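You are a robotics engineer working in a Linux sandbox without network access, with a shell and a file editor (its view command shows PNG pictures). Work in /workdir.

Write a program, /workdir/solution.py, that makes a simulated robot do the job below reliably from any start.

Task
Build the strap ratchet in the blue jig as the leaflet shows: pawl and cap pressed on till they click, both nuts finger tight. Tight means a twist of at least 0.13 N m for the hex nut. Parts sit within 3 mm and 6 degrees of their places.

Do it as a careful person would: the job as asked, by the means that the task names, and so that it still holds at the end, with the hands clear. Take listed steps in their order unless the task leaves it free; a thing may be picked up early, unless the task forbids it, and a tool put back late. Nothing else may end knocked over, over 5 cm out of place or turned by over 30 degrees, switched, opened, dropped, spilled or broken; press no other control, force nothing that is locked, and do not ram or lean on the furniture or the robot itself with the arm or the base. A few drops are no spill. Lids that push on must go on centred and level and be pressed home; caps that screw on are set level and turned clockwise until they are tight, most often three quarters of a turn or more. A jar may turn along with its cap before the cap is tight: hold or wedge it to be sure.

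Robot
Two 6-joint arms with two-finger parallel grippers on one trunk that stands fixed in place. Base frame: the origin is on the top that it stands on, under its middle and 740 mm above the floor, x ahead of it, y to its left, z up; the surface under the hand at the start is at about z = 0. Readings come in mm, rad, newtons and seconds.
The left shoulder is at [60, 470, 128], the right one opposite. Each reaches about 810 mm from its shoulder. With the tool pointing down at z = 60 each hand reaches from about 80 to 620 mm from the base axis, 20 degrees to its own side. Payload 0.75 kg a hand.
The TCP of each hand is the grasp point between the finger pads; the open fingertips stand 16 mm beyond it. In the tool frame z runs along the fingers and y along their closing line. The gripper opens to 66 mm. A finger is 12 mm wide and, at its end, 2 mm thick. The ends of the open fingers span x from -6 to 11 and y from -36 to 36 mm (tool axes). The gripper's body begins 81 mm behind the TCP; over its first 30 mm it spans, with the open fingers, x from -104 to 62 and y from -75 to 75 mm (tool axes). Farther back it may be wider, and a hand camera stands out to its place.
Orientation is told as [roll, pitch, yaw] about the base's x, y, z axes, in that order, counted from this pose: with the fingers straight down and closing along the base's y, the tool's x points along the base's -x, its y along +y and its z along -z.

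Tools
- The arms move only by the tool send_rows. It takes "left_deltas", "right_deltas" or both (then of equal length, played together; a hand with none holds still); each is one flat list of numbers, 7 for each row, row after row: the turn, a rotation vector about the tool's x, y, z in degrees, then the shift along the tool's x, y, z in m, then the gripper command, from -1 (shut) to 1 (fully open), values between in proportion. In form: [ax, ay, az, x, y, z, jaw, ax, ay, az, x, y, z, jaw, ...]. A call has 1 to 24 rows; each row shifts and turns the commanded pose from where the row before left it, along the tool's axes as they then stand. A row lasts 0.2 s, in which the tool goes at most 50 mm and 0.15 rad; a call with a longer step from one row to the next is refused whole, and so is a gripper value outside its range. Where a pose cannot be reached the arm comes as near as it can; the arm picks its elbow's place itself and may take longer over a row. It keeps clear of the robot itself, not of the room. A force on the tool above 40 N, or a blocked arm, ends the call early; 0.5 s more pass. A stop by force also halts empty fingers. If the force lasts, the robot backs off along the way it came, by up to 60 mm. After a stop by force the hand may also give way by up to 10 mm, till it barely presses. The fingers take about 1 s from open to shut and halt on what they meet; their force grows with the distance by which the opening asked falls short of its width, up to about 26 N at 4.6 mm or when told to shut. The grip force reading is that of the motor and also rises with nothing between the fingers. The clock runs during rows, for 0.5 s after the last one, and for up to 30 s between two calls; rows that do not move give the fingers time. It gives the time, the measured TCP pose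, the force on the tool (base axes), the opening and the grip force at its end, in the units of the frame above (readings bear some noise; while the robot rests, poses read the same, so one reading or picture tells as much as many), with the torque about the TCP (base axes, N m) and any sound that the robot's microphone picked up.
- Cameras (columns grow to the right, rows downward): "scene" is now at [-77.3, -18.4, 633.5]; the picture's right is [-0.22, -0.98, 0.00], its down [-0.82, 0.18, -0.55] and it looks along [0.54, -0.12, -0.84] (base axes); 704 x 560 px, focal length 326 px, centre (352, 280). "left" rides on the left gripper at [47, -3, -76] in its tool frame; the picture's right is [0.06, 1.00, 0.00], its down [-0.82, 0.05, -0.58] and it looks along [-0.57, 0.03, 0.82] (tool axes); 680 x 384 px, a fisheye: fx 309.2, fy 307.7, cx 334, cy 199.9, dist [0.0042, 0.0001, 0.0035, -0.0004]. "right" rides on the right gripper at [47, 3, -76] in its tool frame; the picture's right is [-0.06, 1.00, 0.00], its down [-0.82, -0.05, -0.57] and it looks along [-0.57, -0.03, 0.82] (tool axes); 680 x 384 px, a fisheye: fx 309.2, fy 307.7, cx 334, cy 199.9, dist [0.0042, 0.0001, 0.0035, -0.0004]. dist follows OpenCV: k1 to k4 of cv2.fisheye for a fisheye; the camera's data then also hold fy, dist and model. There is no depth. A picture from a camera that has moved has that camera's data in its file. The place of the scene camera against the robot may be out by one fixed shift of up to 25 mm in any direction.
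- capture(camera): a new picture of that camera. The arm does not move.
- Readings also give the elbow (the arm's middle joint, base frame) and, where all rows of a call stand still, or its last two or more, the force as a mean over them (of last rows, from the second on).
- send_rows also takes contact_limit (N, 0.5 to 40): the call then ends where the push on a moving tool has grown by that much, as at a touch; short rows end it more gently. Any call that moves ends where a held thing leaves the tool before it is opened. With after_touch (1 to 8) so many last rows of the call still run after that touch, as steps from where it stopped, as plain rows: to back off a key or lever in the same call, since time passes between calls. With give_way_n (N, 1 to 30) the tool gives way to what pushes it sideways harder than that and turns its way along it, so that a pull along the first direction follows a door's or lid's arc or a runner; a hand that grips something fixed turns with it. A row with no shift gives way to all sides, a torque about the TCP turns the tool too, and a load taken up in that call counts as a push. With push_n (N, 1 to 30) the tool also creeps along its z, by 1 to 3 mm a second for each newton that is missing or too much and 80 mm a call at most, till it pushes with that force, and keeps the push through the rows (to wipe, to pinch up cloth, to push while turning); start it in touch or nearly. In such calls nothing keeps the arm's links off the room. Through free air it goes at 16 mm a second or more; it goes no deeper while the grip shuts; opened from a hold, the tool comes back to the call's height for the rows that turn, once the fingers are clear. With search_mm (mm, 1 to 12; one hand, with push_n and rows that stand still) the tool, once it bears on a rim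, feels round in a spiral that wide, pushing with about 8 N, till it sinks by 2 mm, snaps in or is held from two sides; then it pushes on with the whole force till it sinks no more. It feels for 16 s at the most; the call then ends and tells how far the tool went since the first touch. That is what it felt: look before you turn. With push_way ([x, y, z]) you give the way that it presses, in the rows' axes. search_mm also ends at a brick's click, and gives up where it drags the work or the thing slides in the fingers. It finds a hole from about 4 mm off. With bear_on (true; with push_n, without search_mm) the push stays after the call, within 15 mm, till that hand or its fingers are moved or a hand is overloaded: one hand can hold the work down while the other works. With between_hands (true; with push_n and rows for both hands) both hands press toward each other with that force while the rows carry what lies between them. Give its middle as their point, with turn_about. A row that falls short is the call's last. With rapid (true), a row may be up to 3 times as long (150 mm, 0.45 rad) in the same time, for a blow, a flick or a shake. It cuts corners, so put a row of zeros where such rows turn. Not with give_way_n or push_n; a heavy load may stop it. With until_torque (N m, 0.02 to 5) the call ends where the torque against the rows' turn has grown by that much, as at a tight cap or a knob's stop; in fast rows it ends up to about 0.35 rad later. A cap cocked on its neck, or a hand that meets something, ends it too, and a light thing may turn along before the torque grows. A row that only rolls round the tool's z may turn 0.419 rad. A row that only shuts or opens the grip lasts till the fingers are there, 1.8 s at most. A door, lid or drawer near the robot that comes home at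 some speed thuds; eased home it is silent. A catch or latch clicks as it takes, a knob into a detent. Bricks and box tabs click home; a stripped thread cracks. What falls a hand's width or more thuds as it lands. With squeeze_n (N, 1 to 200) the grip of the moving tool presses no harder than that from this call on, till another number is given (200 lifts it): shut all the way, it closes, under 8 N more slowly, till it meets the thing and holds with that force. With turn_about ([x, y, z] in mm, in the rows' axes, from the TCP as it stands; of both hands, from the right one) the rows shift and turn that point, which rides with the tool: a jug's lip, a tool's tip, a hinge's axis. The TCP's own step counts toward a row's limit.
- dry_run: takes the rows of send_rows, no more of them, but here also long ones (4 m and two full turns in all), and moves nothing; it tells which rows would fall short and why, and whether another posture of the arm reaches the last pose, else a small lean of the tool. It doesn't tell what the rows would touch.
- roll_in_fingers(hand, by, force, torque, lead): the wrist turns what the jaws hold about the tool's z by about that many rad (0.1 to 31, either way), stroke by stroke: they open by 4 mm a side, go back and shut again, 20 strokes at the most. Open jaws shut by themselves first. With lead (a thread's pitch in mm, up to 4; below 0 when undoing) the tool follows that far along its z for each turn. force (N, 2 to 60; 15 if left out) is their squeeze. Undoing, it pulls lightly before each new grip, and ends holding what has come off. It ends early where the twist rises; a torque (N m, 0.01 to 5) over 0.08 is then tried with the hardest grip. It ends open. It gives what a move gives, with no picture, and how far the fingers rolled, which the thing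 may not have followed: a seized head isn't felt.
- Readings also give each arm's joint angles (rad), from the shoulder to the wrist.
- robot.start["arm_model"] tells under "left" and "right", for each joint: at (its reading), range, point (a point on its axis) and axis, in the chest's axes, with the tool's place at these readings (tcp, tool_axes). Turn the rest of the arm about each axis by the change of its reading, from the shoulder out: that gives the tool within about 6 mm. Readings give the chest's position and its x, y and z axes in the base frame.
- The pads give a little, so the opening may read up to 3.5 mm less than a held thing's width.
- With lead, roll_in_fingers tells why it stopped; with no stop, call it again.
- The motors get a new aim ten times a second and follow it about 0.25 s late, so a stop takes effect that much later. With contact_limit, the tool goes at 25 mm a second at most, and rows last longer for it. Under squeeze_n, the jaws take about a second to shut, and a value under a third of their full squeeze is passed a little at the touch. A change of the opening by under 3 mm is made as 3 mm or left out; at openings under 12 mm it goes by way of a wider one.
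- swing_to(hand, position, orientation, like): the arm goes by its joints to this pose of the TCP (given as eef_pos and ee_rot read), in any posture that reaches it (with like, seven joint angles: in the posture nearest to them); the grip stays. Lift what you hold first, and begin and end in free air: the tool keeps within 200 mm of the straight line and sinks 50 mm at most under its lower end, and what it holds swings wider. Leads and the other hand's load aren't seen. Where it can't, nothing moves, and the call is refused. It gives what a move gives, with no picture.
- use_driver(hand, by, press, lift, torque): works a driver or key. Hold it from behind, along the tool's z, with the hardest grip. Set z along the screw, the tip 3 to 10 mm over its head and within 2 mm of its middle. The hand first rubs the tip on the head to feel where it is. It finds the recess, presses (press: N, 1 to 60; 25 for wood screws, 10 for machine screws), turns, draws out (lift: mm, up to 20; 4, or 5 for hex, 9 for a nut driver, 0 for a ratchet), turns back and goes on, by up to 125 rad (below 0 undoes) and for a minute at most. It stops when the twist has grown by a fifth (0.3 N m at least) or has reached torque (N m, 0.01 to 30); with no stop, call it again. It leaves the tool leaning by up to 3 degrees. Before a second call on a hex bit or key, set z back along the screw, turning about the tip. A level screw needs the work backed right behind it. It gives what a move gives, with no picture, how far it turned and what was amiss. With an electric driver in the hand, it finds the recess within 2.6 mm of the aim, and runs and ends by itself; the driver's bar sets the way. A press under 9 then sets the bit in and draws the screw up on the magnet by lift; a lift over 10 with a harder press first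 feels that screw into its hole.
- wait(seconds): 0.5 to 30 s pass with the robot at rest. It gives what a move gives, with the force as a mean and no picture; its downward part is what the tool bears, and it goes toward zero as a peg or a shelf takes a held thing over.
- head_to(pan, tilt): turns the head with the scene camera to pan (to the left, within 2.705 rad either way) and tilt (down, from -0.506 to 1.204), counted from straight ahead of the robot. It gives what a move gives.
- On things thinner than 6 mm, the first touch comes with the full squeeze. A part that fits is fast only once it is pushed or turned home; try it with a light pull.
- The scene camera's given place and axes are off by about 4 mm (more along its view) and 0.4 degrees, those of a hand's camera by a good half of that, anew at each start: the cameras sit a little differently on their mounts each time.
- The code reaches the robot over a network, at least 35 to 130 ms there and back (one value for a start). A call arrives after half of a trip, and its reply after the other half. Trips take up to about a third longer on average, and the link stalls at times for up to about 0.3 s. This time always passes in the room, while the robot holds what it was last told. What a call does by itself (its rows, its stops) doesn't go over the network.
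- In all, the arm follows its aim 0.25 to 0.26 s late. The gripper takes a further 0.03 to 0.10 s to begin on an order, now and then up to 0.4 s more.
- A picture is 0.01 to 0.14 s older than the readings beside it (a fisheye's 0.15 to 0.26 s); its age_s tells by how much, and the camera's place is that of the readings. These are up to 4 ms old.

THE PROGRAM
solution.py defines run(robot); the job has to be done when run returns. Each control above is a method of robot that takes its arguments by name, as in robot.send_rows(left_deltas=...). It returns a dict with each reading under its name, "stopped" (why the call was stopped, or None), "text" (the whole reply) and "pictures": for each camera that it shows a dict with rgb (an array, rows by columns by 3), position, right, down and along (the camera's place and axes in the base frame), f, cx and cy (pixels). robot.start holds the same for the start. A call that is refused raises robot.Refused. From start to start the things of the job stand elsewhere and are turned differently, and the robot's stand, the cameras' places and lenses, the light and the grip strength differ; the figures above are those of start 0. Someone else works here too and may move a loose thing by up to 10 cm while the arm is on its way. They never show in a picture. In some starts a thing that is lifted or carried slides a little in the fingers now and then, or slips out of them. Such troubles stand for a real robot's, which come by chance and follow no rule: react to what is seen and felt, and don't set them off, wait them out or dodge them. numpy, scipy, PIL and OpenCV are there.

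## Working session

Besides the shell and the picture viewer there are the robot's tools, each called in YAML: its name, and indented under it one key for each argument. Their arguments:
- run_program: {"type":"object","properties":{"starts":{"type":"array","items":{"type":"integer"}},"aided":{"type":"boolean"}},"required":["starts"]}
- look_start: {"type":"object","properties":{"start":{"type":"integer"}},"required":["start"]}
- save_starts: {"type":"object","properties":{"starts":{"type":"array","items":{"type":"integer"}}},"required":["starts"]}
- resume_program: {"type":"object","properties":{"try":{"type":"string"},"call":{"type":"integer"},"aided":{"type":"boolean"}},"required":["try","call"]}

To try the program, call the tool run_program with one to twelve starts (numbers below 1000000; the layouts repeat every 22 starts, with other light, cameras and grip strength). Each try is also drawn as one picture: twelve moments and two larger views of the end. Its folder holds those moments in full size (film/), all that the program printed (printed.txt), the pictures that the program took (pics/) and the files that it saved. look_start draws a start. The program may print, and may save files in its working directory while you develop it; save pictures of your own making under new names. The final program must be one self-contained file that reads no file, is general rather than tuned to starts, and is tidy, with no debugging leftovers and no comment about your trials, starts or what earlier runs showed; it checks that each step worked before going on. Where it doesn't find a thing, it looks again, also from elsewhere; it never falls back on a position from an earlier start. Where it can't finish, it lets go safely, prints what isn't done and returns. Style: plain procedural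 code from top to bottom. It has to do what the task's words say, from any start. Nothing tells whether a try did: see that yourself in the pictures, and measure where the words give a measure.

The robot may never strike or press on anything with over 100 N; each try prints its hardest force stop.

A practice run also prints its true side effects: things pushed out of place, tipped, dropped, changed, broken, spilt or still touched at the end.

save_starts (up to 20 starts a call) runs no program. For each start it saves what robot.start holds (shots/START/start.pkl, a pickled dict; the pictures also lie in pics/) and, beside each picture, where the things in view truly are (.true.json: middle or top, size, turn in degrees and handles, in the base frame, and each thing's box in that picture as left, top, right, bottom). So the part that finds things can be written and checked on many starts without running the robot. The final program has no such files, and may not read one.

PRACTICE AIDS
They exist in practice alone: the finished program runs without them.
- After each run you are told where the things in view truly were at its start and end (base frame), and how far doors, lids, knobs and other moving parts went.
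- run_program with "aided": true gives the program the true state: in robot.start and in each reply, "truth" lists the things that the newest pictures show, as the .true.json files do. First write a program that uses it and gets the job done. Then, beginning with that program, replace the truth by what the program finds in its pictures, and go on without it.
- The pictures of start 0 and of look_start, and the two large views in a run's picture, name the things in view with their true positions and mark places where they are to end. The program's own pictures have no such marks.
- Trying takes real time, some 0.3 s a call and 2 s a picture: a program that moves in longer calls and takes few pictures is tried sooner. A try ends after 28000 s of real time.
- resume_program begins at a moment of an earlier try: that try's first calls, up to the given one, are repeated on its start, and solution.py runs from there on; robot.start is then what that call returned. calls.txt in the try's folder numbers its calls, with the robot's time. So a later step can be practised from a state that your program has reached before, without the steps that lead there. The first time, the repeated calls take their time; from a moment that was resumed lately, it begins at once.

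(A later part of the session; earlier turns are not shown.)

```bash
cd /workdir && cat src/f_plan.py src/g_hand.py
```

```text
# ---------------------------------------------------------------- choosing a grasp

LEANS = (0, 0.17, -0.17, 0.35, -0.35, 0.52, -0.52)
# With other leans these parts would hide their seats from the camera.
FINE_LEANS = {"spool": LEANS[:6], "lower handle arm": LEANS[:4] + LEANS[5:6], "pawl": LEANS[:5], "nut": (0,)}
STEEP_LEANS = tuple(side * lean for lean in (0.7, 0.85, 1.0, 1.3, 1.57, 1.85) for side in (1, -1))

# Per part: the point between the pads, the height of the fingertips, the width there and the tool's turns on the part.
GRASPS = {
    "spool": ((0, 0, 36), 24, 22, [a for a in ANY_TURN if abs(np.sin(a)) < 0.8]),
    "lower handle arm": ((115, 0, 28), 16, 12, [a for a in ANY_TURN if abs(np.sin(a)) > 0.9]),
    "wheel": ((0, 0, 2), -3.5, 48, [a + np.pi / 14 for a in np.arange(14) * np.pi / 7]),
    "lower frame plate": ((24, 0, 46), 34, 34, HALF_TURNS),
    "grip": ((0, 0, 30), 18, 28, ANY_TURN),
    "sleeve": ((0, 0, 28), 16, 19, ANY_TURN),
    "upper frame plate": ((46, 0, 2), -4, 37, HALF_TURNS),
    "upper handle arm": ((52, 0, 2), -4, 36, HALF_TURNS),
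    "cap": ((0, 0, 7), 2.5, 31, ANY_TURN),
    "pawl": ((0, 0, 8.5), 4.5, 18, [a for a in ANY_TURN if np.cos(a + 0.35) < -0.8]),
    "nut": ((0, 0, 7), 2.5, 19, np.arange(6) * np.pi / 3),
}
PAD_X, TIP_Z = 3.8, 15.8


def grasp_pose(point, tips, turn, lean, pad=PAD_X):
    """The tool's pose that has the point between the pads and the lowest corner of the fingertips at this height, or
    no lower where the tool leans far."""
    corner = 5.2 * abs(np.sin(lean)) + 1.5 * (abs(lean) > 1.2)
    beyond = (point[2] - tips - corner) / np.cos(lean) if abs(lean) < 0.6 else 6
    height = max(point[2], tips + corner + beyond * np.cos(lean))
    return flat(*point[:2], height, turn) @ pose(turn=-lean * Y) @ pose(turn=DOWN) @ pose((-pad, 0, beyond - TIP_Z))


def passable(arm, T):
    """Whether the arm keeps clear of its own base and of the camera's pole round this pose."""
    if joints(arm, T)[2] < 2.3 and size(T[:2, 3]) > 200:
        return True
    if size(T[:2, 3]) < 200 and leeway(arm, descent(arm, T, 200)).min() < 8:
        return False
    T = moved(T, 4 * unit((arm.shoulder - T[:3, 3]) * [1, 1, 0]) - 5 * Z)
    over, there = (joints(arm, U) - arm.offsets for U in (raised(arm, T, 200), T))
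    aims = [forward(arm, q) for q in [*np.linspace(joints(arm, arm.aim), over, 6)[1:], there]]
    answer = robot.dry_run(**rows_for(arm, arm.aim, aims))["text"]
    return "fall short" not in answer or "other arm" in answer


def room(T, opening, things, rise=60):
    """How far the gripper stays from the things on its way straight down to T."""
    points = apply(T, gripper_points(opening))
    if points[:, 2].min() < -4 or apply(T, BODY_SKIN)[:, 2].min() < 8:
        return 0
    return clearance(np.vstack([points + z * Z for z in np.linspace(0, rise, 4)]), things, 12)


def grasps(name, leans, T):
    """The tool's poses on a part that is taken or set down at the height and with the tilt of T."""
    point, tips, _, turns = GRASPS[name]
    if tips < 0 and T[2, 3] < 15:
        tips, leans = -0.5, [lean for lean in leans if not 0.2 < abs(lean) < 0.6 or tilt_of(T) > 0.3]
    if tilt_of(T) > 1.2:
        turns = np.arctan2(T[2, 1], T[2, 0]) + HALF_TURNS
    return np.array([grasp_pose(point, tips, turn, lean, 0 if name == "nut" and not lean else PAD_X)
                     for turn, lean in product(turns, leans)])


def awkward_grasps(name, T):
    """Grasps that are good enough to get a part out of a tight spot: toward an end, at any turn, or canted."""
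    half = SHAPES[name]["middle"][2]
    if tilt_of(T) > 2.5:
        holds = turned_over(name) @ grasps(name, STEEP_LEANS[:6], np.eye(4))
        return np.vstack([holds, pose(turn=np.pi * Z) @ holds]) if name == "pawl" else holds
    if tilt_of(T) > 1.2:
        ends = [0] + [k * half - GRASPS[name][0][2] for k in (0.4, 1.6) if half > 25]
        spins = (0, 0.15, -0.15, 0.3, -0.3) if name in ("grip", "sleeve", "spool", "cap") else (0,)
        return np.array([pose(along * Z, spin * Z) @ G for along, spin in product(ends, spins)
                         for G in grasps(name, LEANS + STEEP_LEANS, T)])
    if name in ("spool", "pawl"):
        return np.array([pose(turn=a * Z) @ G for a in ANY_TURN[::6] for G in grasps(name, LEANS[:5], T)])
    return np.array([pose(along * X) @ G @ about(TIP_Z * Z, cant * X) for G in grasps(name, LEANS[:3], T)
                     for along in ((0, -25, 32) if "upper" in name else (0,)) for cant in (0, 0.13, -0.13, 0.25, -0.25)])


def effort(arm, places, holds, rise):
    """How ill it suits the arm to come down on each of the places (rows) with each of the grasps (columns)."""
    T = np.array(places)[:, None] @ holds
    lean, cant = np.arccos(np.clip(-T[..., 2, 2], -1, 1)), np.abs(T[..., 2, 1])
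    return strain(arm, T) + strain(arm, moved(T, rise * Z)) + np.where(lean < 1.1, 1.25 * lean + 3 * cant, np.inf)


def weariness(arm, poses):
    """A due for each of the poses that the hand has tried in vain, or nearly so, more than once in this step."""
    count = np.zeros(len(poses))
    for T in (T for hand, T in cell.tried if hand == arm.hand):
        alike = (poses[:, :3, :3] * T[:3, :3]).sum((1, 2)) > 2.95
        count += (size(poses[:, :3, 3] - T[:3, 3]) < 30) * (1 + alike)
    return (count - 2).clip(0)


def jaw_for(part):
    """How far the fingers open to come down round the part."""
    return OPEN if 0.1 < tilt_of(part.pose) < 1.2 and part.shape["middle"][2] > 25 else min(GRASPS[part.name][2] + 12, OPEN)


def plan(part, holds, places, dues, rise):
    """The best way to take the part with one of the grasps to one of the places, each with its due, from `rise` above.
    Returns its cost, and the arm, the grasp and the place."""
    hands, width = list(arms.values()), GRASPS[part.name][2]
    costs = np.array([effort(arm, [part.pose], holds, 35) + effort(arm, places, holds, rise)
                      + weariness(arm, part.pose @ holds) + np.reshape(dues, (-1, 1)) for arm in hands])
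    things, best, rooms = standing(part) + cell.stands, (np.inf, None), {}
    for h, p, g in zip(*np.unravel_index(np.argsort(costs, None), costs.shape)):
        arm, P, G = hands[h], places[p], holds[g]
        if costs[h, p, g] >= best[0]:
            break
        if (h, g) not in rooms:
            gap = room(part.pose @ G, jaw_for(part), things)
            rooms[h, g] = gap if gap > 1 and passable(arm, part.pose @ G) else 0
        if rooms[h, g] and costs[h, p, g] + 6 / rooms[h, g] - 0.5 < best[0]:
            gap = room(P @ G, min(width + 8, OPEN), things, rise)
            cost = costs[h, p, g] + 6 / min(rooms[h, g], 3 + gap) - 0.5 if gap > 0 else np.inf
            if cost < best[0] and passable(arm, P @ G):
                best = (cost, (arm, G, P))
    return best


def free_spots(part, stance):
    """The poses in which the part, tilted as in `stance`, rests clear of everything on the table, each with a due for
    being near something or far away."""
    middle = apply(stance, part.shape["middle"])
    stance = moved(stance, -np.r_[middle[:2], lowest(part.name, stance)])
    things, outline, spots, dues = standing(part) + cell.stands, skin(part.shape, 12), [], []
    for x, y in product(range(125, 520, 35), range(-420, 421, 35)):
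        for yaw in ANY_TURN[::2] if clearance(np.array([(x, y, 5)]), things) > 20 else ():
            gap = clearance(apply(flat(x, y, 0, yaw) @ stance, outline), things, 60)
            if gap > 18:
                spots.append(flat(x, y, 0, yaw) @ stance)
                far = size(((x, y, 0) - middle_of(part))[:2])
                dues.append(40 / gap + far / 500 + 2 * (far < 25))
    return np.array(spots), np.array(dues)


def relay_spots(part, stance, holds, places, dues, rise):
    """The free spots that best suit going on with one of the grasps to one of the places, and their dues."""
    spots, own = free_spots(part, stance)
    costs = np.array([(effort(arm, places, holds, rise) + dues[:, None]).min(0) + effort(arm, spots, holds, 35)
                      for arm in arms.values()]).min(0)
    own += costs.min(1)
    some, things = np.argsort(own)[:500], standing(part) + cell.stands
    for k in some if tilt_of(stance) > 1.2 else ():
        own[k] += 5 * (room(spots[k] @ holds[costs[k].argmin()], OPEN, things) < 8)
    return spots[some], own[some]


def flipping_plans(part):
    """The best ways to get a wheel face up: to take it aslant and stand it on its rim so that it topples, else to get
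    it out into the open first."""
    over, things = turned_over(part.name), standing(part) + cell.stands
    spots, dues = free_spots(part, pose(turn=1.38 * X))
    some = np.argsort(dues)[:1200]
    some = sorted(some, key=lambda k: clearance(apply(spots[k], [-25 * Z]) * [1, 1, 0], things, 50) < 45)[:400]
    spots = spots[some][:, None] @ np.array([pose(turn=k * np.pi / 7 * Z) for k in range(14)])
    yield np.inf, None
    yield plan(part, awkward_grasps(part.name, over), moved(spots.reshape(-1, 4, 4), 6 * Z), dues[some].repeat(14), 25)
    yield plan(part, over @ awkward_grasps(part.name, part.pose @ over), *free_spots(part, over), 25)


def plans(part, places, rise):
    """The best ways to take the part to one of the places: straight there, else to stand on the table first, else to
    lie or stand better on it before that. What is upside down is laid on its side first."""
    name, tilt, dues = part.name, tilt_of(part.pose), np.zeros(len(places))
    leans = FINE_LEANS.get(name, LEANS)
    stance = pose(turn=part.pose[:3, :3]) if tilt < 2.5 else pose(turn=-LYING * Y) @ pose(turn=np.pi / 12 * Z)
    yield plan(part, grasps(name, leans, part.pose), places, dues, rise)
    spots, dues = relay_spots(part, np.eye(4), grasps(name, leans, np.eye(4)), places, dues, rise)
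    holds = grasps(name, LEANS + STEEP_LEANS * int(tilt > 0.3), stance)
    yield plan(part, holds, spots, dues, 25)
    if tilt > 1.2:
        spots, dues = relay_spots(part, at_rest(name, stance), holds, spots, dues, 25)
    yield plan(part, awkward_grasps(name, part.pose), moved(spots, 6 * Z), dues, 25)


def choose(name, places, rise):
    """The part of this name that gets to one of the places best, the stops that it needs on the table, and the way.
    Where a part lies and both its ends are alike, either may count as its top."""
    options = []
    for part in (part for part in cell.loose if part.name == name):
        alike = [pose(turn=a * Z) for a in (ANY_TURN[::6] if name == "cap" and tilt_of(part.pose) > 2.5 else [0])]
        if name in ("grip", "sleeve", "nut") and tilt_of(part.pose) > 1.2:
            alike.append(turned_over(name))
        for T in part.pose @ np.array(alike):
            part.pose = T
            ways = flipping_plans(part) if name == "wheel" and T[2, 2] < 0 else plans(part, places, rise)
            for stops, (cost, way) in enumerate(ways):
                options.append((cost + 3 * stops + size(T[:3, 3] - places[0][:3, 3]) / 500, T, part, stops, way))
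                if cost < 6:
                    break
    _, T, part, stops, way = min(options, key=lambda option: option[0])
    part.pose = T
    if not way:
        forget(part)
        raise Trouble(f"no hand can get at the {name}")
    return part, stops, way


# ---------------------------------------------------------------- taking and setting down

def held_pose(arm):
    return tool(arm) @ arm.grasp


def see_part(picture, part):
    """Measures a loose part anew, from near. Returns whether it is there."""
    things, eye, middle, T = standing(part), picture["eye"][:3, 3], part.shape["middle"], part.pose
    for reach in (40, 10):
        guesses = [about(apply(T, middle), a * Z) @ T for a in (0, -0.07, 0.07)]
        for _, U in search(picture, shape_at(part.name, T), guesses, reach, things)[:1]:
            ray, turned = apply(U, middle) - eye, flat(0, 0, 0, yaw_of(U @ inv(T))) @ T
            T = moved(turned, eye + ray * (middle_of(part) - eye)[2] / ray[2] - apply(turned, middle))
    T, found = fit_resting(picture, part.name, T, things)
    if part.name == "cap" and tilt_of(T) < 0.3:
        mouth = dict(part.shape, edges=loop(CAP_MOUTH))
        if measure(picture, mouth, T @ turned_over("cap"), spread(0.7, 0.01), things, (4, 2))[2] > 0.45:
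            T = T @ turned_over("cap")
    say("seen", part.name, "found %.2f tilt %.0f" % (found, 57.3 * tilt_of(T)), six(inv(part.pose) @ T) * DEG); keep("seen " + part.name, picture, T=T, name=part.name)  #D
    if found > 0.5:
        part.pose = T
    return found > 0.5


def see_around(picture, part):
    """Measures anew what stands next to the part."""
    for other in cell.loose:
        if other is not part and clearance(apply(part.pose, [GRASPS[part.name][0]]), [(other.shape, other.pose)], 60) < 60:
            T, found = fit_part(picture, other.name, other.pose, standing(other))
            if found > 0.7 and tilt_of(other.pose) < 0.01:
                other.pose = levelled(T)
    for k, (stand, T) in enumerate(cell.stands):
        T, _, found = measure(picture, stand, T, spread([3, 3, 2], [0.002, 0.002, 0.01]), standing(), (8, 5, 2))
        if found > 0.6:
            cell.stands[k] = stand, levelled(T)


def see_held(arm, picture):
    """Measures how the part sits in the fingers, where it may have turned or slid down. Returns whether it shows."""
    name, part, others = arm.held.name, shape_at(arm.held.name, held_pose(arm)), [(cell.assembly, cell.jig)]
    T, pads, point = held_pose(arm), tool(arm) @ pose((PAD_X, 0, 10)), np.array(GRASPS[name][0])
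    near, wide = (restate(spread(*doubt), inv(T) @ pads) for doubt in (([1.5, 0.7, 1.5], [0.02, 0.05, 0.04]),
                                                                       ([3, 1, 3], [0.08, 0.15, 0.15])))
    best = measure(picture, part, T, near, others, (8, 5, 3, 2))
    drops = np.arange(-9, part["corners"][:, 2].max() - apply(inv(T), pads[:3, 3])[2] + 8, 3)
    spins = np.arange(-9, 10) * 0.1 if name in ("pawl", "nut", "wheel", "lower handle arm") else ()
    for count in range(4):
        last, U = best, best[0]
        guesses = [pads @ pose((x, 0, z), b * Y) @ inv(pads) @ U
                   for x, z in ((0, 0), (0, -4), (0, 4), (-3, 0), (3, 0)) for b in np.arange(-3, 4) * 0.1]
        guesses += [U @ pose(-drop * Z) for drop in drops] + [U @ about(point, a * Z) for a in spins]
        if count == 1 and best[2] < 0.55:
            guesses = [pads @ pose(turn=b * Y) @ inv(pads) @ T @ pose(-drop * Z)
                       for drop in drops for b in np.arange(-12, 13) * 0.1]
        fits = [measure(picture, part, guess, wide, others, (8, 5, 3, 2))
                for _, guess in search(picture, part, guesses, 6 * (count > 0), others)[:8]]
        best = max(fits + [last], key=lambda fit: fit[2] + (0.06 - 0.04 * (count > 0)) * (fit is last))
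        if best is last and (count or best[2] > 0.55):
            break
    say("  held found %.2f" % best[2], six(inv(pads) @ best[0] @ inv(T) @ pads) * DEG, "w", arm.opening, "rounds", count); keep("hand " + arm.held.name, picture, T=best[0], name=arm.held.name, was=T)  #D
    if best[2] > 0.45:
        arm.grasp = inv(tool(arm)) @ best[0] @ pose(turn=-yaw_of(inv(T) @ best[0]) * (name == "spool") * Z)
    return best[2] > 0.45


def holds_well(arm, swing=0.3):
    """Looks whether the part still sits in the fingers much as it did."""
    before = inv(arm.grasp)
    shows = see_held(arm, look(arm))
    slide = apply(arm.grasp @ before, (PAD_X, 0, 10)) - (PAD_X, 0, 10)
    return shows and size(slide) < 9 and size(turn_of(before @ arm.grasp)[:2]) < swing


def home_in(arm, T, point):
    """Steers the tool's `point` down to where it lies at T, or till it bears on something. Returns how far above
    that it stays."""
    for count in range(7):
        off = apply(tool(arm), point) - apply(T, point)
        say("   down", off, "lag %.1f" % lag(arm))  #D
        if off[2] < 1.2 and size(off[:2]) < 0.9 + 0.15 * count or lag(arm) > 7:
            break
        steer(arm, moved(T, max(off[2] - 5, 0) * Z), point)
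    return apply(tool(arm), point)[2] - apply(T, point)[2]


def take(arm, part, G, swing):
    """Picks the part up with the grasp G, in which it may swing by so much. Returns False where a near look calls for
    another plan, or where the part slid and has been put back."""
    (point, _, width, _), before = GRASPS[part.name], part.pose
    top = apply(before, part.shape["corners"])[:, 2].max()
    picture = look_from(arm, raised(arm, before @ G, max((before @ G)[2, 3] + 55, top + 35)))
    cell.spot = middle_of(part)
    if not see_part(picture, part):
        forget(part)
        return False
    see_around(picture, part)
    T, change, arm.jaw = part.pose @ G, six(inv(before @ G) @ part.pose @ G), jaw_for(part)
    if size(change[:3]) > 15 or size(change[3:]) > 0.15 or room(T, arm.jaw, standing(part) + cell.stands) < 0.5:
        return False
    come_to(arm, moved(T, 4 * Z))
    short, arm.grasp = home_in(arm, T, np.array([PAD_X, 0, 10])), inv(G)
    if short < 4:
        if apply(T, gripper_points(0))[:, 2].min() < 1:
            sink(arm, part.pose, -5, 2.5, 2)
            shift(arm, max(lag(arm) - 1, 0) * Z, rest=0)
        set_jaw(arm, 0)
    forget(part)
    say("closed", arm.opening, "short %.1f" % short)  #D
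    if not -6 < arm.opening - width < 3.5:
        raise Trouble(f"the fingers missed the {part.name}")
    arm.grasp, arm.held, part.width = inv(tool(arm)) @ part.pose, part, arm.opening
    arm.grasp = moved(arm.grasp, -apply(arm.grasp, point)[1] * Y)
    rise(arm, 35)
    if not holds_well(arm, swing):
        say("SLID")  #D
        lay_down(arm)
    return arm.held is not None


def above(arm, target):
    """How far the held part is above its target."""
    return held_pose(arm)[2, 3] - target[2, 3]


def lead(arm, target, up):
    """One small move of the held part toward the place `up` above its target."""
    steer(arm, moved(target, up * Z) @ inv(arm.grasp), arm.grasp[:3, 3])
    status(arm, target, "   lead %.0f" % up)  #D


def sink(arm, target, to, step=3.0, firm=3.5):
    """Lowers the held part till it is `to` above its target, or till it bears on something so that the tool stays
    behind by `firm`. Returns whether it got there."""
    free = max(lag(arm), 0)
    while above(arm, target) > to:
        before = above(arm, target)
        depth = min(step, before - to + 2)
        if not shift(arm, -depth * Z, 8):
            return False
        status(arm, target, "   sink")  #D
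        if before - above(arm, target) > max(0.6 * depth, depth - 4):
            free = max(lag(arm), 0)
        elif lag(arm) - free > firm:
            return False
    return True


def let_go(arm):
    """Opens the fingers and lifts them clear of the part."""
    part, arm.held = arm.held, None
    part.pose = at_rest(part.name, held_pose(arm))
    cell.spot = middle_of(part)
    shift(arm, max(lag(arm), 0) * Z, rest=0)
    set_jaw(arm, arm.opening + 10)
    rise(arm, max(apply(part.pose, part.shape["corners"])[:, 2].max() + 30 - tool(arm)[2, 3], 45))
    return part


def hover(arm, T):
    """Carries the held part to a little above T."""
    T = T @ inv(arm.grasp)
    travel(arm, raised(arm, T, T[2, 3] + 30))


def set_down(arm, spot):
    """Sets the held part on the table. If it may fall over from there, it has to be looked for again."""
    hover(arm, moved(spot, 12 * Z))
    if see_held(arm, look(arm)):
        T = moved(spot, 12 * Z) @ inv(arm.grasp)
        if strain(arm, T) == np.inf or not room(moved(T, -4 * Z), arm.opening, []):
            raise Trouble(f"the {arm.held.name} has turned in the fingers")
        come_to(arm, T)
    sink(arm, spot, -8, 4, 2.5)
    part = let_go(arm)
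    if part.name not in ("wheel", "pawl") or abs(part.pose[2, 2]) > 0.3:
        cell.loose.append(part)


def fetch(name, places, rise):
    """Takes a part of this name with a grasp that suits one of the places, if need be by way of the table.
    Returns the arm and the place."""
    for _ in range(9):
        find_missing()
        part, stops, (arm, G, place) = choose(name, places, rise)
        say("=====", name, "stops", stops, arm.hand, "from", middle_of(part).round(), "tilt %.0f" % (57.3 * tilt_of(part.pose)), "lean %.0f" % (180 - 57.3 * tilt_of(G)), "turn %.0f" % (57.3 * yaw_of(G @ pose(turn=DOWN))), "to", place[:3, 3].round(), joints(arm, place @ G))  #D
        cell.tried.append((arm.hand, part.pose @ G))
        if take(arm, part, G, 0.6 if stops else 0.3):
            if not stops:
                return arm, place
            set_down(arm, place)
    raise Trouble(f"the {name} cannot be taken")


def back_off(arm):
    """Gets the hand up and free. What it holds goes back on the table: upright, else lying, else as it hangs."""
    if not arm.held:
        set_jaw(arm, max(arm.opening + 10, 30))
    rise(arm, max(235 - tool(arm)[2, 3], 1))
    if arm.held:
        part, G = arm.held, inv(arm.grasp)
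        part.pose, across = held_pose(arm), unit(G[:3, 1] * [1, 1, 0])
        lying = [at_rest(part.name, pose(turn=k * LYING * across)) for k in (1, -1) if LOOKS[part.name][4]]
        for stance in [pose()] + lying + [part.pose]:
            spots, dues = free_spots(part, stance)
            dues += effort(arm, spots, G[None], 25)[:, 0]
            for k in np.argsort(dues)[:min(np.isfinite(dues).sum(), 60)]:
                if room(moved(spots[k] @ G, 8 * Z), OPEN, standing() + cell.stands) > 3 and passable(arm, spots[k] @ G):
                    return set_down(arm, spots[k])
        set_down(arm, spots[dues.argmin()])


def lay_down(arm):
    """Lowers what the hand holds right where it is, and lets go of it when it rests."""
    if arm.held:
        sink(arm, pose(), 30, 20)
        sink(arm, pose(), -50, 5)
        cell.loose.append(let_go(arm))
```

```bash
cd /workdir && cat src/h_steps.py src/i_run.py
```

```text
# ---------------------------------------------------------------- the assembly

# The leaflet's steps: the part, the earlier step whose part it goes on (None: the jig), its place on that, the turns
# that are as good, and how far above its place it first meets its seat.
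STEPS = (
    ("spool", None, flat(0, 0, 14, 0), HALF_TURNS, 9.5),
    ("lower handle arm", 0, flat(0, 0, 24, 0), (0,), 88),
    ("wheel", 0, flat(0, 0, 28, 0), HALF_TURNS, 84),
    ("lower frame plate", 0, flat(0, 0, 32, np.pi), (0,), 80),
    ("grip", 1, flat(115, 0, 28, 0), ANY_TURN, 89),
    ("sleeve", 3, flat(-100, 0, 36, 0), ANY_TURN, 72),
    ("upper frame plate", 3, flat(0, 0, 90, np.pi), (0,), 22),
    ("wheel", 0, flat(0, 0, 94, 0), HALF_TURNS, 18),
    ("upper handle arm", 1, flat(0, 0, 98, 0), (0,), 19),
    ("cap", 0, flat(0, 0, 103.5, 0), ANY_TURN, 8.5),
    ("pawl", 6, flat(-55, 4, 94, 0.025), (0,), 10),
    ("nut", 1, flat(115, 0, 102, 0), ANY_TURN, 15),
    ("nut", 3, flat(-100, 0, 94, 0), ANY_TURN, 14),
)
# How far above its place a part may rest before it is pressed or screwed home.
PROUD = {"spool": 3.5, "grip": 4, "sleeve": 4, "cap": 4, "pawl": 4.5, "nut": 13.3}
TIP = 0.1
THREAD_PITCH, THREAD_START = 1.75, 13.0


def find_missing():
    """Looks for the parts that are still needed and whose places are not known."""
    names = [step[0] for step in STEPS[len(cell.built):]]
    for part in cell.loose:
        names.remove(part.name)
    if names:
        seek(names, cell.spot)


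def seat(place, mate):
    """The place, shifted as the part that it is on has been seen to sit. A plate also turns with the one under it."""
    if mate is None:
        return place
    name, _, planned, _, _ = STEPS[mate]
    off = cell.built[mate][1] @ inv(planned)
    if name == "spool":
        return moved(place, off[:3, 3] * [1, 1, 0])
    return levelled(off) @ place


def see_jig(picture, key, others=()):
    """The jig's pose in this picture: as it shows, and made level about the point `key` in the jig's axes. The jig is
    screwed down, so where it is mostly hidden it is taken to be where it was measured."""
    T, _, found = measure(picture, cell.assembly, cell.jig, restate(spread(1.5, 0.005), pose(key)), others, (6, 4, 2))
    T = T if found > 0.45 else cell.jig
    J = moved(levelled(T), apply(T, key) - apply(levelled(T), key))
    say("  jig found %.2f" % found, six(inv(cell.jig) @ J) * DEG); keep("jig", picture, T=T, shape=cell.assembly)  #D
    return T, J


def see_seat(arm, place, mate, entry):
    """Measures the held part and its seat in a new picture. Returns where the part belongs."""
    picture = look(arm)
    if not see_held(arm, picture):
        raise Trouble(f"the {arm.held.name} does not show in the fingers")
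    held = [(arm.held.shape, held_pose(arm))]
    jig = see_jig(picture, apply(place, entry * Z), held)[1]
    if mate is not None:
        part, T = cell.built[mate]
        others = held + [(JIG, jig)] + [(other, jig @ U) for other, U in cell.built if U is not T]
        doubt = spread([0.6, 0.6, 0.3], [0.002, 0.002, 0.008])
        fit, _, found = measure(picture, part, jig @ T, doubt, others, (4, 2))
        say("  mate found %.2f" % found, six(inv(jig @ T) @ fit) * DEG)  #D
        if found > 0.5:
            cell.built[mate] = part, flat(*(inv(jig) @ fit)[:2, 3], T[2, 3], yaw_of(inv(jig) @ fit))
    return jig @ seat(place, mate)


def line_up(arm, target, up):
    """Brings the held part to `up` above its target, and right over it."""
    off = six(inv(moved(target, up * Z)) @ held_pose(arm))
    if size(off[:2]) > 4.5 or size(off[3:5]) > 0.025 or not -1.5 < off[2] < 16:
        come_to(arm, moved(target, (up + 8) * Z) @ inv(arm.grasp))
        status(arm, target, "   again")  #D
    for count in range(6):
        off = six(inv(target) @ held_pose(arm))
        if off[2] < up + 1.2 and size(off[:2]) < 0.55 + 0.1 * count and abs(off[5]) < 0.015:
            break
        lead(arm, target, max(up, off[2] - 6))


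def enter(arm, target, entry, feel=False):
    """Lowers the held part past the rim of its seat, feeling round where it bears on it or, with feel, all the way.
    Returns whether it is in."""
    name = arm.held.name
    inside = THREAD_START if name == "nut" else entry - (9 if "upper" in name else 3)
    for _ in range(8):
        if above(arm, target) < inside or lag(arm) > 2.5:
            break
        if feel and above(arm, target) < entry:
            wiggle(arm, 2.0)
        lead(arm, target, above(arm, target) - 2.5)
    for radius in (2.0, 3.2, 0):
        if above(arm, target) < max(entry - 1.2, inside) and sink(arm, target, inside, 2, 2):
            return True
        if radius:
            shift(arm, min(lag(arm) - 3, 1) * Z, rest=0)
            wiggle(arm, radius)
            status(arm, target, "   wiggle")  #D
    return False


def tip_in(arm, target, entry):
    """Sets the spool's flange into its close socket: aslant, near side first. Returns whether it is in."""
    inward = unit((arm.shoulder - cell.jig[:3, 3]) * [1, 1, 0])
    aslant = about(target[:3, 3], TIP * np.cross(Z, inward)) @ target
    line_up(arm, moved(aslant, -1.5 * inward), entry + 3)
    for _ in range(4):
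        if above(arm, target) > entry + 0.7 and lag(arm) < 1.5:
            lead(arm, moved(aslant, -1.5 * inward), max(above(arm, target) - 2, entry - 0.3))
    lead(arm, moved(aslant, 0.6 * inward), entry)
    if not enter(arm, moved(aslant, 0.6 * inward), entry):
        return False
    ends = [joints(arm, T) for T in (goal(arm), about(held_pose(arm)[:3, 3], -TIP * np.cross(Z, inward)) @ goal(arm))]
    return send(arm, [forward(arm, q) for q in np.linspace(*ends, 5)])


def work_free(arm, target):
    """Takes the load off a part that has caught on its way down, turns it right, centres it and moves it round a
    little. Returns whether it has farther to go."""
    back = about(held_pose(arm)[:3, 3], yaw_of(inv(held_pose(arm)) @ target) * Z)
    move(arm, moved(back @ goal(arm), lag(arm) * Z))
    if above(arm, target) < PROUD.get(arm.held.name, 2):
        return False
    for _ in range(2):
        lead(arm, target, above(arm, target) + 1)
    shift(arm, (lag(arm) - 3) * Z)
    wiggle(arm, 2.5)
    return True


def underside(arm):
    """The corners of the held part's underside, the highest last."""
    corners = arm.held.shape["corners"]
    corners = apply(held_pose(arm), corners[corners[:, 2] < 0.1])
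    return corners[corners[:, 2].argsort()]


def all_in(arm, target, entry):
    """Whether no end of the held part has stayed behind on the rim of its seat."""
    return underside(arm)[-1, 2] - target[2, 3] < entry - 5 and tilt_of(held_pose(arm)) < 0.08


def level_off(arm):
    """Raises the low end of a plate that has tipped on its seat. Lifted aslant it would bind and take the rest along."""
    back = about(underside(arm)[-1], turn_of(levelled(held_pose(arm)) @ inv(held_pose(arm))))
    follow(arm, straight(tool(arm), back @ tool(arm), 4))
    see_held(arm, look(arm))


def put(arm, place, mate, entry):
    """Lowers the held part onto its seat. Where it catches, it is measured, lifted and tried again a little aside.
    Returns where the part belongs."""
    name, overhang = arm.held.name, GRASPS[arm.held.name][0][0]
    inward = unit((arm.shoulder - cell.jig[:3, 3]) * [1, 1, 0])
    T = moved(cell.jig @ seat(place, mate), (entry + 13) * Z)
    T = about(T[:3, 3], TIP * np.cross(Z, inward) * (name == "spool")) @ T
    hover(arm, T)
    if not holds_well(arm) or name == "nut" and tilt_of(arm.grasp) < np.pi - 0.09:
        raise Trouble(f"the {name} has slid in the fingers")
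    come_to(arm, T @ inv(arm.grasp))
    target = see_seat(arm, place, mate, entry)
    for attempt in range(6):
        aside = moved(target, 1.0 * (attempt > 1) * np.array([np.cos(2.2 * attempt), np.sin(2.2 * attempt), 0]))
        if name == "spool":
            entered = tip_in(arm, aside, entry)
        elif attempt and all_in(arm, target, entry):
            entered = work_free(arm, target)
        else:
            line_up(arm, aside, entry + 3)
            entered = enter(arm, aside, entry, attempt > 0)
            if entered and overhang:
                entered = holds_well(arm, 0.06) and ("lower" in name or all_in(arm, target, entry))
        if entered and name != "nut" and sink(arm, target, 12, 25):
            sink(arm, target, 2.2 if name in ("cap", "pawl") else 0.3, 4, 3.5 + attempt)
        target = see_seat(arm, place, mate, max(above(arm, target), 0))
        status(arm, target, "put %d" % attempt)  #D
        off = inv(target) @ held_pose(arm)
        down = apply(off, overhang * X)[2] < PROUD.get(name, 2) + 0.35 * attempt and size(off[:2, 3]) < 4
        if down and tilt_of(off) < 0.12 and (abs(yaw_of(off)) < 0.06 or name != "pawl"):
            return target
        if overhang and tilt_of(off) > 0.08:
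            level_off(arm)
        if strain(arm, target @ inv(arm.grasp)) == np.inf:
            break
    raise Trouble(f"the {name} does not go onto its seat")


def see_built(picture, name, place, entry):
    """The pose in the jig's axes in which the picture shows the part on its seat, home or not; or None."""
    part = SHAPES[name]
    jig = see_jig(picture, place[:3, 3], [(part, cell.jig @ place)])[0]
    turns = np.arange(-13, 13) * 0.12 if name in ("spool", "pawl") else (0, 0.12, -0.12, 0.35, -0.35)
    guesses = [jig @ place @ pose(z * Z, a * Z) for z in np.arange(0, entry + 2, 3.0) for a in turns]
    guesses = [jig @ place] + [T for _, T in search(picture, part, guesses, 8, [(cell.assembly, jig)])[:3]]
    doubt = spread([1.2, 1.2, 2], [0.01, 0.01, 0.08])
    fits = [measure(picture, part, T, doubt, [(cell.assembly, jig)], (6, 4, 2)) for T in guesses]
    T, _, found = max(fits, key=lambda fit: fit[2] + 0.05 * (fit is fits[0]))
    say("built", name, np.array([fit[2] for fit in fits]), six(inv(jig @ place) @ T) * DEG); keep("built " + name, picture, T=T, name=name)  #D
    say("   paint", paint_shows(picture, name, T, [(cell.assembly, jig)]))  #D
    if "upper" in name or "lower" in name:
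        shows = found > 0.78
    else:
        shows = found > 0.75 or found > 0.56 and paint_shows(picture, name, T, [(cell.assembly, jig)])
    return levelled(inv(jig) @ T) if shows else None


def straighten_spool():
    """Turns the spool by its top till its slot lies along the jig. It creeps round as parts are pushed over it."""
    part, place = cell.built[0]
    top, place = dict(part, edges=part["edges"][part["edges"][:, 2] > 90]), flat(*place[:3, 3], 0)
    holds = np.array([grasp_pose((0, 0, 94), 91, turn, lean) for turn, lean in product(GRASPS["spool"][3], LEANS)])
    ways = [(cost + tool(arm)[1, 3] * arm.side / 2000, arm, G) for arm in arms.values()
            for cost, G in zip(effort(arm, [cell.jig @ place], holds, 35)[0], holds)]
    _, arm, G = min(ways, key=lambda way: way[0])
    for _ in range(4):
        picture = look_from(arm, raised(arm, cell.jig @ place @ G, 160))
        jig = see_jig(picture, 112 * Z)[1]
        others = [(JIG, jig)] + [(other, jig @ U) for other, U in cell.built[1:]]
        fits = [measure(picture, top, jig @ place @ pose(turn=a * Z), spread(1, [0.003, 0.003, 0.1]), others)
                for a in (0, 0.08, -0.08)]
        T, _, found = max(fits, key=lambda fit: fit[2])
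        turn = yaw_of(inv(jig) @ T)
        say("spool turn %.1f found %.2f" % (57.3 * turn, found), six(inv(jig @ place) @ T) * DEG, [t["yaw"] for t in robot.truth or () if "slotted" in t["name"]]); keep("spool", picture, T=T, name="spool")  #D
        if found < 0.65 or abs(turn) < 0.025:
            return
        T, arm.jaw = flat(*T[:2, 3], (jig @ place)[2, 3], yaw_of(T)), 34
        come_to(arm, moved(T @ G, 4 * Z))
        if home_in(arm, T @ G, np.array([PAD_X, 0, 10])) < 3:
            set_jaw(arm, 0)
            move(arm, about(T[:3, 3], -turn * Z) @ goal(arm))
            say("  turned", arm.opening, six(inv(T @ G) @ tool(arm)) * DEG)  #D
            set_jaw(arm, 34)
        rise(arm, 35)


def press_home(arm, post, top):
    """Presses on the point `top` with the shut fingertips, harder and harder, till it clicks."""
    point = np.array([PAD_X, 0, TIP_Z])
    T, arm.jaw = moved(post, top - apply(post, point)), 0
    set_jaw(arm, 0, rest=0)
    come_to(arm, moved(T, 6 * Z))
    home_in(arm, moved(T, 1.5 * Z), point)
    for force in (12, 19, 26, 30):
        if "snap" not in cell.sounds:
            down = [float(value) for value in -goal(arm)[2, :3]]
            take_in(robot.send_rows(**rows_for(arm, arm.aim, [arm.aim] * 7), push_n=force, push_way=down))
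            arm.unsure = True
            say("  push", force, apply(tool(arm), point) - top, arm.force, cell.sounds)  #D
    rise(arm, 70)


def roll(arm, by, down=0.0, step=0.3, axis=0.0, **options):
    """Turns the tool clockwise, as seen from above, and lowers it meanwhile. Returns whether it got there."""
    start, shares = goal(arm), np.linspace(0, 1, int(abs(by) / step) + 2)[1:]
    return send(arm, [moved(start, -down * k * Z) @ about(axis * X, by * k * Z) for k in shares], **options)


def see_nut(arm, nut, seat_height):
    """The pose of the nut on its stud, turned as nearly like the tool as its six sides allow. Far down the thread it
    hardly shows against the steel under it, but it cannot have come off."""
    picture, yaw = look(arm), yaw_of(tool(arm) @ pose(turn=DOWN))
    doubt = spread([1, 1, 1.5], [0.02, 0.02, 0.15])
    fits = [measure(picture, SHAPES["nut"], flat(*nut[:3, 3] + z * Z, yaw + a), doubt, [(cell.assembly, cell.jig)],
                    (7, 5, 3, 2)) for z in (0, 2) for a in (0, 0.35, -0.35)]
    T, _, found = max(fits, key=lambda fit: fit[2])
    say("   nut %.2f" % found, T[:3, 3] - nut[:3, 3], "to tool", apply(inv(tool(arm)) @ T, 6 * Z), "yaw %.0f" % (57.3 * wrap(yaw_of(T) - yaw, np.pi / 3))); keep("nut", picture, T=T, name="nut")  #D
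    if found < 0.45 and nut[2, 3] > seat_height + 8:
        raise Trouble("the nut is not on its stud")
    T = T if found > 0.45 else nut
    cell.threaded = inv(cell.jig) @ T if T[2, 3] < seat_height + 8 else None
    return flat(*T[:3, 3], yaw + wrap(yaw_of(T) - yaw, np.pi / 3))


def grip_nut(arm, nut, pad):
    """Shuts the open fingers on the nut's flats, with the nut's axis `pad` beside the tool's."""
    T, point = nut @ grasp_pose((0, 0, 7), 5, 0, 0, pad), np.array([pad, 0, TIP_Z])
    off = six(inv(T) @ tool(arm))
    if size(off[:2]) > 6 or size(off[3:5]) > 0.04 or not -6 < off[2] < 3:
        come_to(arm, moved(T, 3 * Z))
    elif abs(off[5]) > 0.05:
        roll(arm, -off[5], rest=1)
    home_in(arm, moved(T, 0.5 * Z), point)
    set_jaw(arm, 0, rest=0)
    if abs(arm.opening - 18) > 2.5:
        raise Trouble("the fingers missed the nut")


def twist(arm):
    return cell.reply[arm.hand + "_wrist_torque"][2]


def stroke(arm, nut, seat_height):
    """Turns the gripped nut as far as the wrist goes, opens the fingers and turns them back. Returns the nut's new
    pose, and whether it has run freely."""
    by, before = 2.6 - joints(arm, arm.aim)[5], joints(arm, arm.told)[5]
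    end = max(nut[2, 3] - by * THREAD_PITCH / (2 * np.pi), seat_height)
    free = roll(arm, by, np.clip(apply(tool(arm), TIP_Z * Z)[2] - end - 5.5, 0, 2), until_torque=0.15)
    turned = joints(arm, arm.told)[5] - before
    nut = moved(levelled(nut), -turned * THREAD_PITCH / (2 * np.pi) * Z) @ pose(turn=-turned * Z)
    say("  stroke", free, "q5 %.2f" % joints(arm, arm.told)[5], "w", arm.opening, "tq", twist(arm), "height %.1f" % (nut[2, 3] - seat_height), "tips %.1f" % (apply(tool(arm), TIP_Z * Z) - nut[:3, 3])[2], "lag %.1f" % lag(arm))  #D
    arm.held, arm.jaw = None, 32
    shift(arm, max(lag(arm) + 5, 0) * Z, rest=3)
    roll(arm, -np.pi / 3 * np.floor((joints(arm, arm.aim)[5] + (2.7 if free else 0.5)) / (np.pi / 3)), step=0.41)
    return see_nut(arm, nut, seat_height), free


def tighten(arm, nut):
    """Turns the seated nut in small steps till the twist has grown well over what is asked, and opens the fingers.
    Returns whether it did grow so."""
    roll(arm, 0.1)
    friction, twists = twist(arm), [0]
    grip_nut(arm, nut, PAD_X)
    while len(twists) < 22 and min(twists[-2:]) < 0.26:
        roll(arm, 0.025 if twists[-1] > 0.08 else 0.06, axis=PAD_X)
        twists.append(twist(arm) - friction)
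    say("  tighten friction", friction, np.array(twists), "w", arm.opening)  #D
    set_jaw(arm, 32)
    return min(twists[-2:]) >= 0.26


def screw_on(arm, nut, seat_height):
    """Runs the nut down its stud, stroke by stroke, and tightens it. Returns its pose."""
    if arm.held:
        shift(arm, (lag(arm) - 2) * Z)
    else:
        arm.jaw, nut = 32, see_nut(arm, nut, seat_height)
        grip_nut(arm, nut, 0)
    for _ in range(16):
        nut, free = stroke(arm, nut, seat_height)
        if not free and nut[2, 3] < seat_height + 4:
            if tighten(arm, nut):
                rise(arm, 45)
                return nut
            nut = see_nut(arm, nut, seat_height)
        grip_nut(arm, nut, 0)
    raise Trouble("the nut does not get tight")


def check_built(arm, picture, name, place, turns, entry):
    """The pose, in the jig's axes, of the part where it is seen to sit on its seat; else None."""
    T = see_built(picture, name, place, entry)
    if T is None:
        picture = look_at(apply(cell.jig @ place, SHAPES[name]["middle"]), 190, arm) or picture
        T = see_built(picture, name, place, entry)
    if T is None:
        return cell.threaded
    off = inv(place) @ T
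    square = len(turns) > 2 or abs(wrap(yaw_of(off), 2 * np.pi / len(turns))) < 0.065
    if off[2, 3] < PROUD.get(name, 2) + 0.5 and (square or "snap" in cell.sounds):
        return T
    say("MISPLACED", name)  #D
    cell.loose.append(SimpleNamespace(name=name, shape=SHAPES[name], pose=cell.jig @ T))
    return None


def do_step(name, mate, place, turns, entry):
    """Works at a step of the leaflet till the part is seen to sit in its place, and is fast where it has to be.
    Returns its turn there."""
    post, troubled, cell.threaded, cell.tried = None, False, None, []
    for _ in range(14):
        try:
            for each in arms.values() if troubled else ():
                if post is not None and (each.held or size((cell.spot - post[:3, 3])[:2]) > 80):
                    post = None
                back_off(each)
            troubled = False
            if post is None:
                if name == "cap":
                    straighten_spool()
                seated = cell.jig @ seat(place, mate)
                arm, chosen = fetch(name, [seated @ pose(turn=a * Z) for a in turns], entry + 22)
                post, cell.sounds = chosen @ inv(arm.grasp), ""
                checkpoint("held%d" % len(cell.built))  #D
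                target = put(arm, place @ inv(seated) @ chosen, mate, entry)
                post, cell.spot = target @ inv(arm.grasp), tool(arm)[:3, 3]
                if name == "nut":
                    return yaw_of(inv(cell.jig) @ screw_on(arm, held_pose(arm), target[2, 3]))
                let_go(arm)
                set_jaw(arm, OPEN, rest=0)
                picture = look(arm)
            else:
                top = apply(cell.jig @ place, SHAPES[name]["corners"])[:, 2].max()
                picture = look_from(arm, raised(arm, post, max(post[2, 3] + 45, top + 35)))
            T = check_built(arm, picture, name, seat(place, mate), turns, entry)
            if T is None:
                post = None
            elif name == "nut":
                return yaw_of(inv(cell.jig) @ screw_on(arm, cell.jig @ T, (cell.jig @ place)[2, 3]))
            elif name in ("cap", "pawl") and "snap" not in cell.sounds:
                press_home(arm, post, apply(cell.jig @ T, 13 * Z))
            else:
                return yaw_of(T)
        except Trouble as trouble:
            say("TROUBLE", trouble)  #D
            troubled = True
    raise Trouble(f"the {name} does not get into its place")


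def survey():
    """Learns the arms' offsets and finds everything on the table."""
    for arm in arms.values():
        park(arm)
    overview()
    pictures = []
    for arm in arms.values():
        use(arm)
        pictures += calibrate(arm)
    cell.furniture[-1] = LEAFLET, moved(cell.furniture[-1][1], (cell.jig - cell.jig_guess)[:3, 3] * [1, 1, 0])
    for picture in pictures:
        arm = arms[picture["hand"]]
        picture.update(eye=forward(arm, picture["joints"] + arm.offsets) @ arm.mount, cover=fingers(inv(arm.mount), OPEN))
    list_views(pictures[0])
    seek([step[0] for step in STEPS], pictures=pictures)


def run(machine):
    global robot
    robot = machine
    set_up(robot.start)
    try:
        survey()
        checkpoint("survey")  #D
        for name, mate, place, turns, entry in STEPS:
            turn = do_step(name, mate, place, turns, entry)
            cell.built.append((SHAPES[name], flat(*seat(place, mate)[:3, 3], turn)))
            cell.assembly = joined([(JIG, np.eye(4))] + cell.built)
            checkpoint("built%d" % len(cell.built))  #D
        print("The ratchet is built.")
    except Exception as trouble:
        import traceback; print(traceback.format_exc())  #D
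        print(f"Stopped: {trouble}. Not done: " + ", ".join(step[0] for step in STEPS[len(cell.built):]) + ".")
    for arm, action in product(arms.values(), (back_off, lay_down, park)):
        try:
            action(arm)
        except (Trouble, robot.Refused) as trouble:
            print(f"The {arm.hand} hand may not be clear: {trouble}.")
```

```bash
cd /workdir && cat src/z_dev.py && cat trials/t16.py trials/d21.py && cat dev/t_p3.py dev/kv.py && cat lg.sh && ls runs | tail -12
```

```text
# ================================================================ DEV ONLY
import pickle as _pk, os as _os, time as _time
np.set_printoptions(precision=2, suppress=True, linewidth=200)
DEG = np.array([1, 1, 1, 57.3, 57.3, 57.3])


class _Log:
    f = None
    def append(s, x):
        s.f = s.f or open("log.pkl", "wb")
        _pk.dump(x, s.f); s.f.flush()


LOG = _Log()


class Logged:
    def __init__(s, r):
        s.r = r; s.start = r.start; s.Refused = r.Refused; s.n = 0; s.truth = r.start.get("truth"); s.clock = r.start["clock"]
        LOG.append(("start", {}, r.start))

    def __getattr__(s, name):
        def call(**k):
            reply = getattr(s.r, name)(**k)
            s.n += 1
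            LOG.append((name, k, {a: b for a, b in reply.items() if a != "pictures"}))
            if reply.get("truth"): s.truth = reply["truth"]
            s.clock = reply.get("clock", s.clock)
            if name != "dry_run" and (reply.get("stopped") or any("reach" in key for key in reply)):
                print("   !!", s.n, name, reply.get("stopped"), [(key, reply[key]) for key in reply if "reach" in key])
            for key in reply:
                if "sound" in key or "hear" in key: print("   SOUND", s.n, key, reply[key])
            return reply
        return call


def say(*a):
    print("[%d %.0fs]" % (robot.n, robot.clock), *a)


def status(arm, target, tag):
    say(tag, six(inv(target) @ held_pose(arm)) * DEG, "pull", (goal(arm)[:3, 3] - tool(arm)[:3, 3]).round(1))


def checkpoint(name):
    _pk.dump(dict(arms=arms, cell=cell, n=robot.n), open("ck_%s.pkl" % name, "wb"))
    say("checkpoint", name)


def restore(path):
    d = _pk.load(open(path, "rb")); arms.update(d["arms"]); cell.__dict__.update(d["cell"].__dict__); robot.n = d["n"]


def keep(tag, picture, **k):
    LOG.append(("keep", tag, dict({a: b for a, b in picture.items() if a not in ("tones", "slopes", "cover", "above")}, n=robot.n,
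                                  arms=_pk.loads(_pk.dumps(arms)), **k)))


final_run = run


def run(real):
    global robot
    import sys
    robot = Logged(real); out = sys.stdout; sys.stdout = open("log.txt", "w", buffering=1); t0 = _time.time()
    try:
        trial()
    except Exception:
        import traceback; print(traceback.format_exc())
    say("end", "wall %.0f cpu %.0f rss %d" % (_time.time() - t0, _time.process_time(), __import__("resource").getrusage(0).ru_maxrss // 1000))
    sys.stdout = out; print(open("log.txt").read()[-130:])


def trial():
    final_run(robot)


def trial():
    rng = np.random.default_rng(int(abs(robot.start["left_eef_pos"][0] * 10 + robot.start["right_force"][0] * 1000)))
    set_up(robot.start); survey(); checkpoint("survey")
    current = []

    def finding():
        if not any(p.name == current[0] for p in cell.loose):
            seek(current[:1], cell.spot)
            say("KNOWN", [(middle_of(p).round(), round(57.3 * tilt_of(p.pose))) for p in cell.loose if p.name == current[0]], told(current[0]))

    def told(name):
        return [(t["centre"], t["tilt"]) for t in robot.truth or () if name.split()[-1] in t["name"] and name.split()[0] in t["name"] and ("cap" in t["name"]) == (name == "cap")]

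    globals().update(find_missing=finding)
    for k, drops in PLAN(rng):
        name, mate, place, turns, entry = STEPS[k]
        current[:] = [name]; count = 0; cell.tried = []; troubles = 0; troubled = False
        twins = [p for p in cell.loose if p.name == name][1:]
        for p in twins: p.name = "twin"
        try:
            while troubles < 6:
                try:
                    for each in arms.values() if troubled else ():
                        back_off(each)
                    troubled = False
                    arm, chosen = fetch(name, [cell.jig @ place @ pose(turn=a * Z) for a in turns], entry + 22)
                    if count:
                        say("GOT", name, "tilt %.0f" % (57.3 * tilt_of(held_pose(arm))), told(name))
                        checkpoint("got%d_%d" % (k, count))
                    if count == drops:
                        back_off(arm); break
                    count += 1; cell.tried = []; troubles = 0
                    path = route(arm, tool(arm), moved(chosen, (entry + 40) * Z) @ inv(arm.grasp), 200, 0)
                    cut = int(rng.integers(1, 8))
                    follow(arm, path[:cut], rest=0)
                    arm.held, arm.jaw = None, OPEN
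                    follow(arm, path[cut:cut + 2])
                    cell.spot = tool(arm)[:3, 3]
                    say("DROP", name, cell.spot); checkpoint("drop%d_%d" % (k, count))
                    troubled = True
                except Trouble as trouble:
                    say("TROUBLE", trouble); troubled = True; troubles += 1
            else:
                say("GAVE UP", name, told(name))
        except Failure as failure:
            say("LOST", name, failure)
        for p in twins: p.name = name
        for each in arms.values():
            try: back_off(each)
            except Trouble as trouble: say("TROUBLE", trouble)


def PLAN(rng):
    return [(10, 3), (2, 3), (0, 1), (11, 1), (int(rng.choice([1, 3, 6, 8])), 1)]


globals()["see_around"] = (lambda real: lambda picture, part: twinless(real, picture, part))(see_around)


def twinless(real, picture, part):
    twins = [p for p in cell.loose if p.name == "twin"]
    for p in twins: p.name = part.name
    real(picture, part)
    for p in twins: p.name = "twin"
from kv import *
core.say=lambda *a:None; core.keep=lambda *a,**k:None; core.DEG=DEG
run='057_start11'
cell.__dict__.update(pickle.load(open(rundir(run)+'/ck_drop10_1.pkl','rb'))['cell'].__dict__)
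P=np.array([196,-103,8.]); ims=[]
for p in keeps(run):
    if p['tag'] in('scan','hint') and 156<p['n']<236 and sees(p,P):
        spots=paint_spots(p,RED); f=fallen_finds(p,'pawl',spots)
        print(p['n'],p['tag'],'d %.0f'%size(p['eye'][:3,3]-P),[s.round() for s in spots],['%.2f/%.0f'%(x[0],57.3*tilt_of(x[2])) for x in f])
        u=pixels(p,apply(inv(p['eye']),P)).astype(int); u=np.clip(u,35,[645,349]); c=(u[0]-35,u[1]-35,u[0]+35,u[1]+35)
        ims.append(raw(p,c,4))
        if f: ims.append(ov(p,[(SHAPES['pawl'],max(f,key=lambda x:x[0])[2])],4,c))
viz.tile(ims[:12],1200)
import sys,pickle,glob
sys.path.insert(0,'/workdir/dev')
import core
from core import *
import viz
np.set_printoptions(precision=2,suppress=True,linewidth=200)
DEG=np.array([1,1,1,57.3,57.3,57.3])
def rundir(n): return (glob.glob(f'/workdir/runs/{n}') or sorted(glob.glob(f'/workdir/runs/{n}*')))[-1]
def load(run):
    f=open(rundir(run)+'/log.pkl','rb'); L=[]
    while True:
        try: L.append(pickle.load(f))
        except Exception: break
    return L[0] if isinstance(L[0],list) else L
def keeps(run):
    L=load(run); out=[]
    for l in L:
        if l[0]=='keep':
            p=dict(l[2]); p['tag']=l[1]
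            a=[a for a in p['arms'].values() if size((tool(a)@a.mount)[:3,3]-p['eye'][:3,3])<1]
            p['arm']=a[0] if a else None
            p['cover']=fingers(inv(a[0].mount),a[0].opening) if a else []
            out.append(p)
    return out
def ov(p,things,s=3,crop=None,pad=20,label=None):
    im=viz.overlay(p,[(a,inv(p['eye'])@T) for a,T in things],p['cover'],s,crop,pad).copy()
    cv2.putText(im,label or f"{p.get('n')} {p.get('tag')}",(3,14),0,0.5,(255,255,0),1); return im
def raw(p,crop=(0,0,680,384),s=2): return ov(p,[],s,crop)
import json
FULL = {"spool": "slotted spool", "wheel": "toothed wheel", "grip": "handle grip", "sleeve": "spacer sleeve", "cap": "spool cap", "pawl": "locking pawl", "nut": "hex nut","board":"ratchet parts board","rest":"plate rest"}
def truth(s,name): return [t for t in json.load(open(f'/workdir/shots/{s%22}/pics/000_scene.true.json'))['things'] if t['name']==FULL.get(name,name)]
def survey(run):
    """scan pictures with the converged calibration"""
    d=pickle.load(open(rundir(run)+'/ck_cal.pkl','rb')); K=[p for p in keeps(run) if p['tag'] in('scan','sight','scene')]
    arms.update(d['arms']); cell.__dict__.update(d['cell'].__dict__); fit_arms(); out=[]
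    for p in K:
        if p['tag']=='scene': cell.scene=p; continue
        if p['arm'] is None: continue
        a=arms[p['arm'].hand]; a.told=p['arm'].told; p['eye']=tool(a)@a.mount; p['cover']=fingers(inv(a.mount),66); p['hand']=a.hand; out.append(p)
    return out
def around(p,P,r=40,s=4):
    u=pixels(p,apply(inv(p['eye']),P)).astype(int); return raw(p,(max(u[0]-r,0),max(u[1]-r,0),u[0]+r,u[1]+r),s)
def sees(p,P):
    c=apply(inv(p['eye']),np.array([P],float)); return in_picture(p,pixels(p,c),15)[0] and not hidden(c,np.zeros(3),p['cover'])[0]

def calls(run):
    """calls[n] = (name, args, reply) of call n (1-based)"""
    return [e for e in load(run) if e[0]!='keep']
#!/usr/bin/env python3
import sys,re,glob
run=sys.argv[1]; a=int(sys.argv[2]) if len(sys.argv)>2 else 0; b=int(sys.argv[3]) if len(sys.argv)>3 else 10**9; pat=sys.argv[4] if len(sys.argv)>4 else '.'
cap=int(sys.argv[5]) if len(sys.argv)>5 else 60
n=0;out=[]
for l in open(f'/workdir/runs/{run}/log.txt'):
    m=re.match(r'\[(\d+) ',l)
    if m: n=int(m.group(1))
    l=re.sub(r'np.float64\(([^)]*)\)',r'\1',l.rstrip()); l=re.sub(' +',' ',l).replace('[ ','['); l=re.sub(r'^\[(\d+) \d+s\]',r'\1',l); l=re.sub(r'(\d\.\d)\d(?=[ \]])',r'\1',l) if re.search('lead|sink|down|put|wig',l) else l
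    if a<=n<=b and re.search(pat,l): out.append(l[:160])
print('\n'.join(out[:cap])+('\n... %d more'%(len(out)-cap) if len(out)>cap else ''))
053_start60
053_start61
053_start62
054_start53
055_start52
056_start52
057_start1
057_start11
057_start14
057_start18
057_start4
057_start7
```

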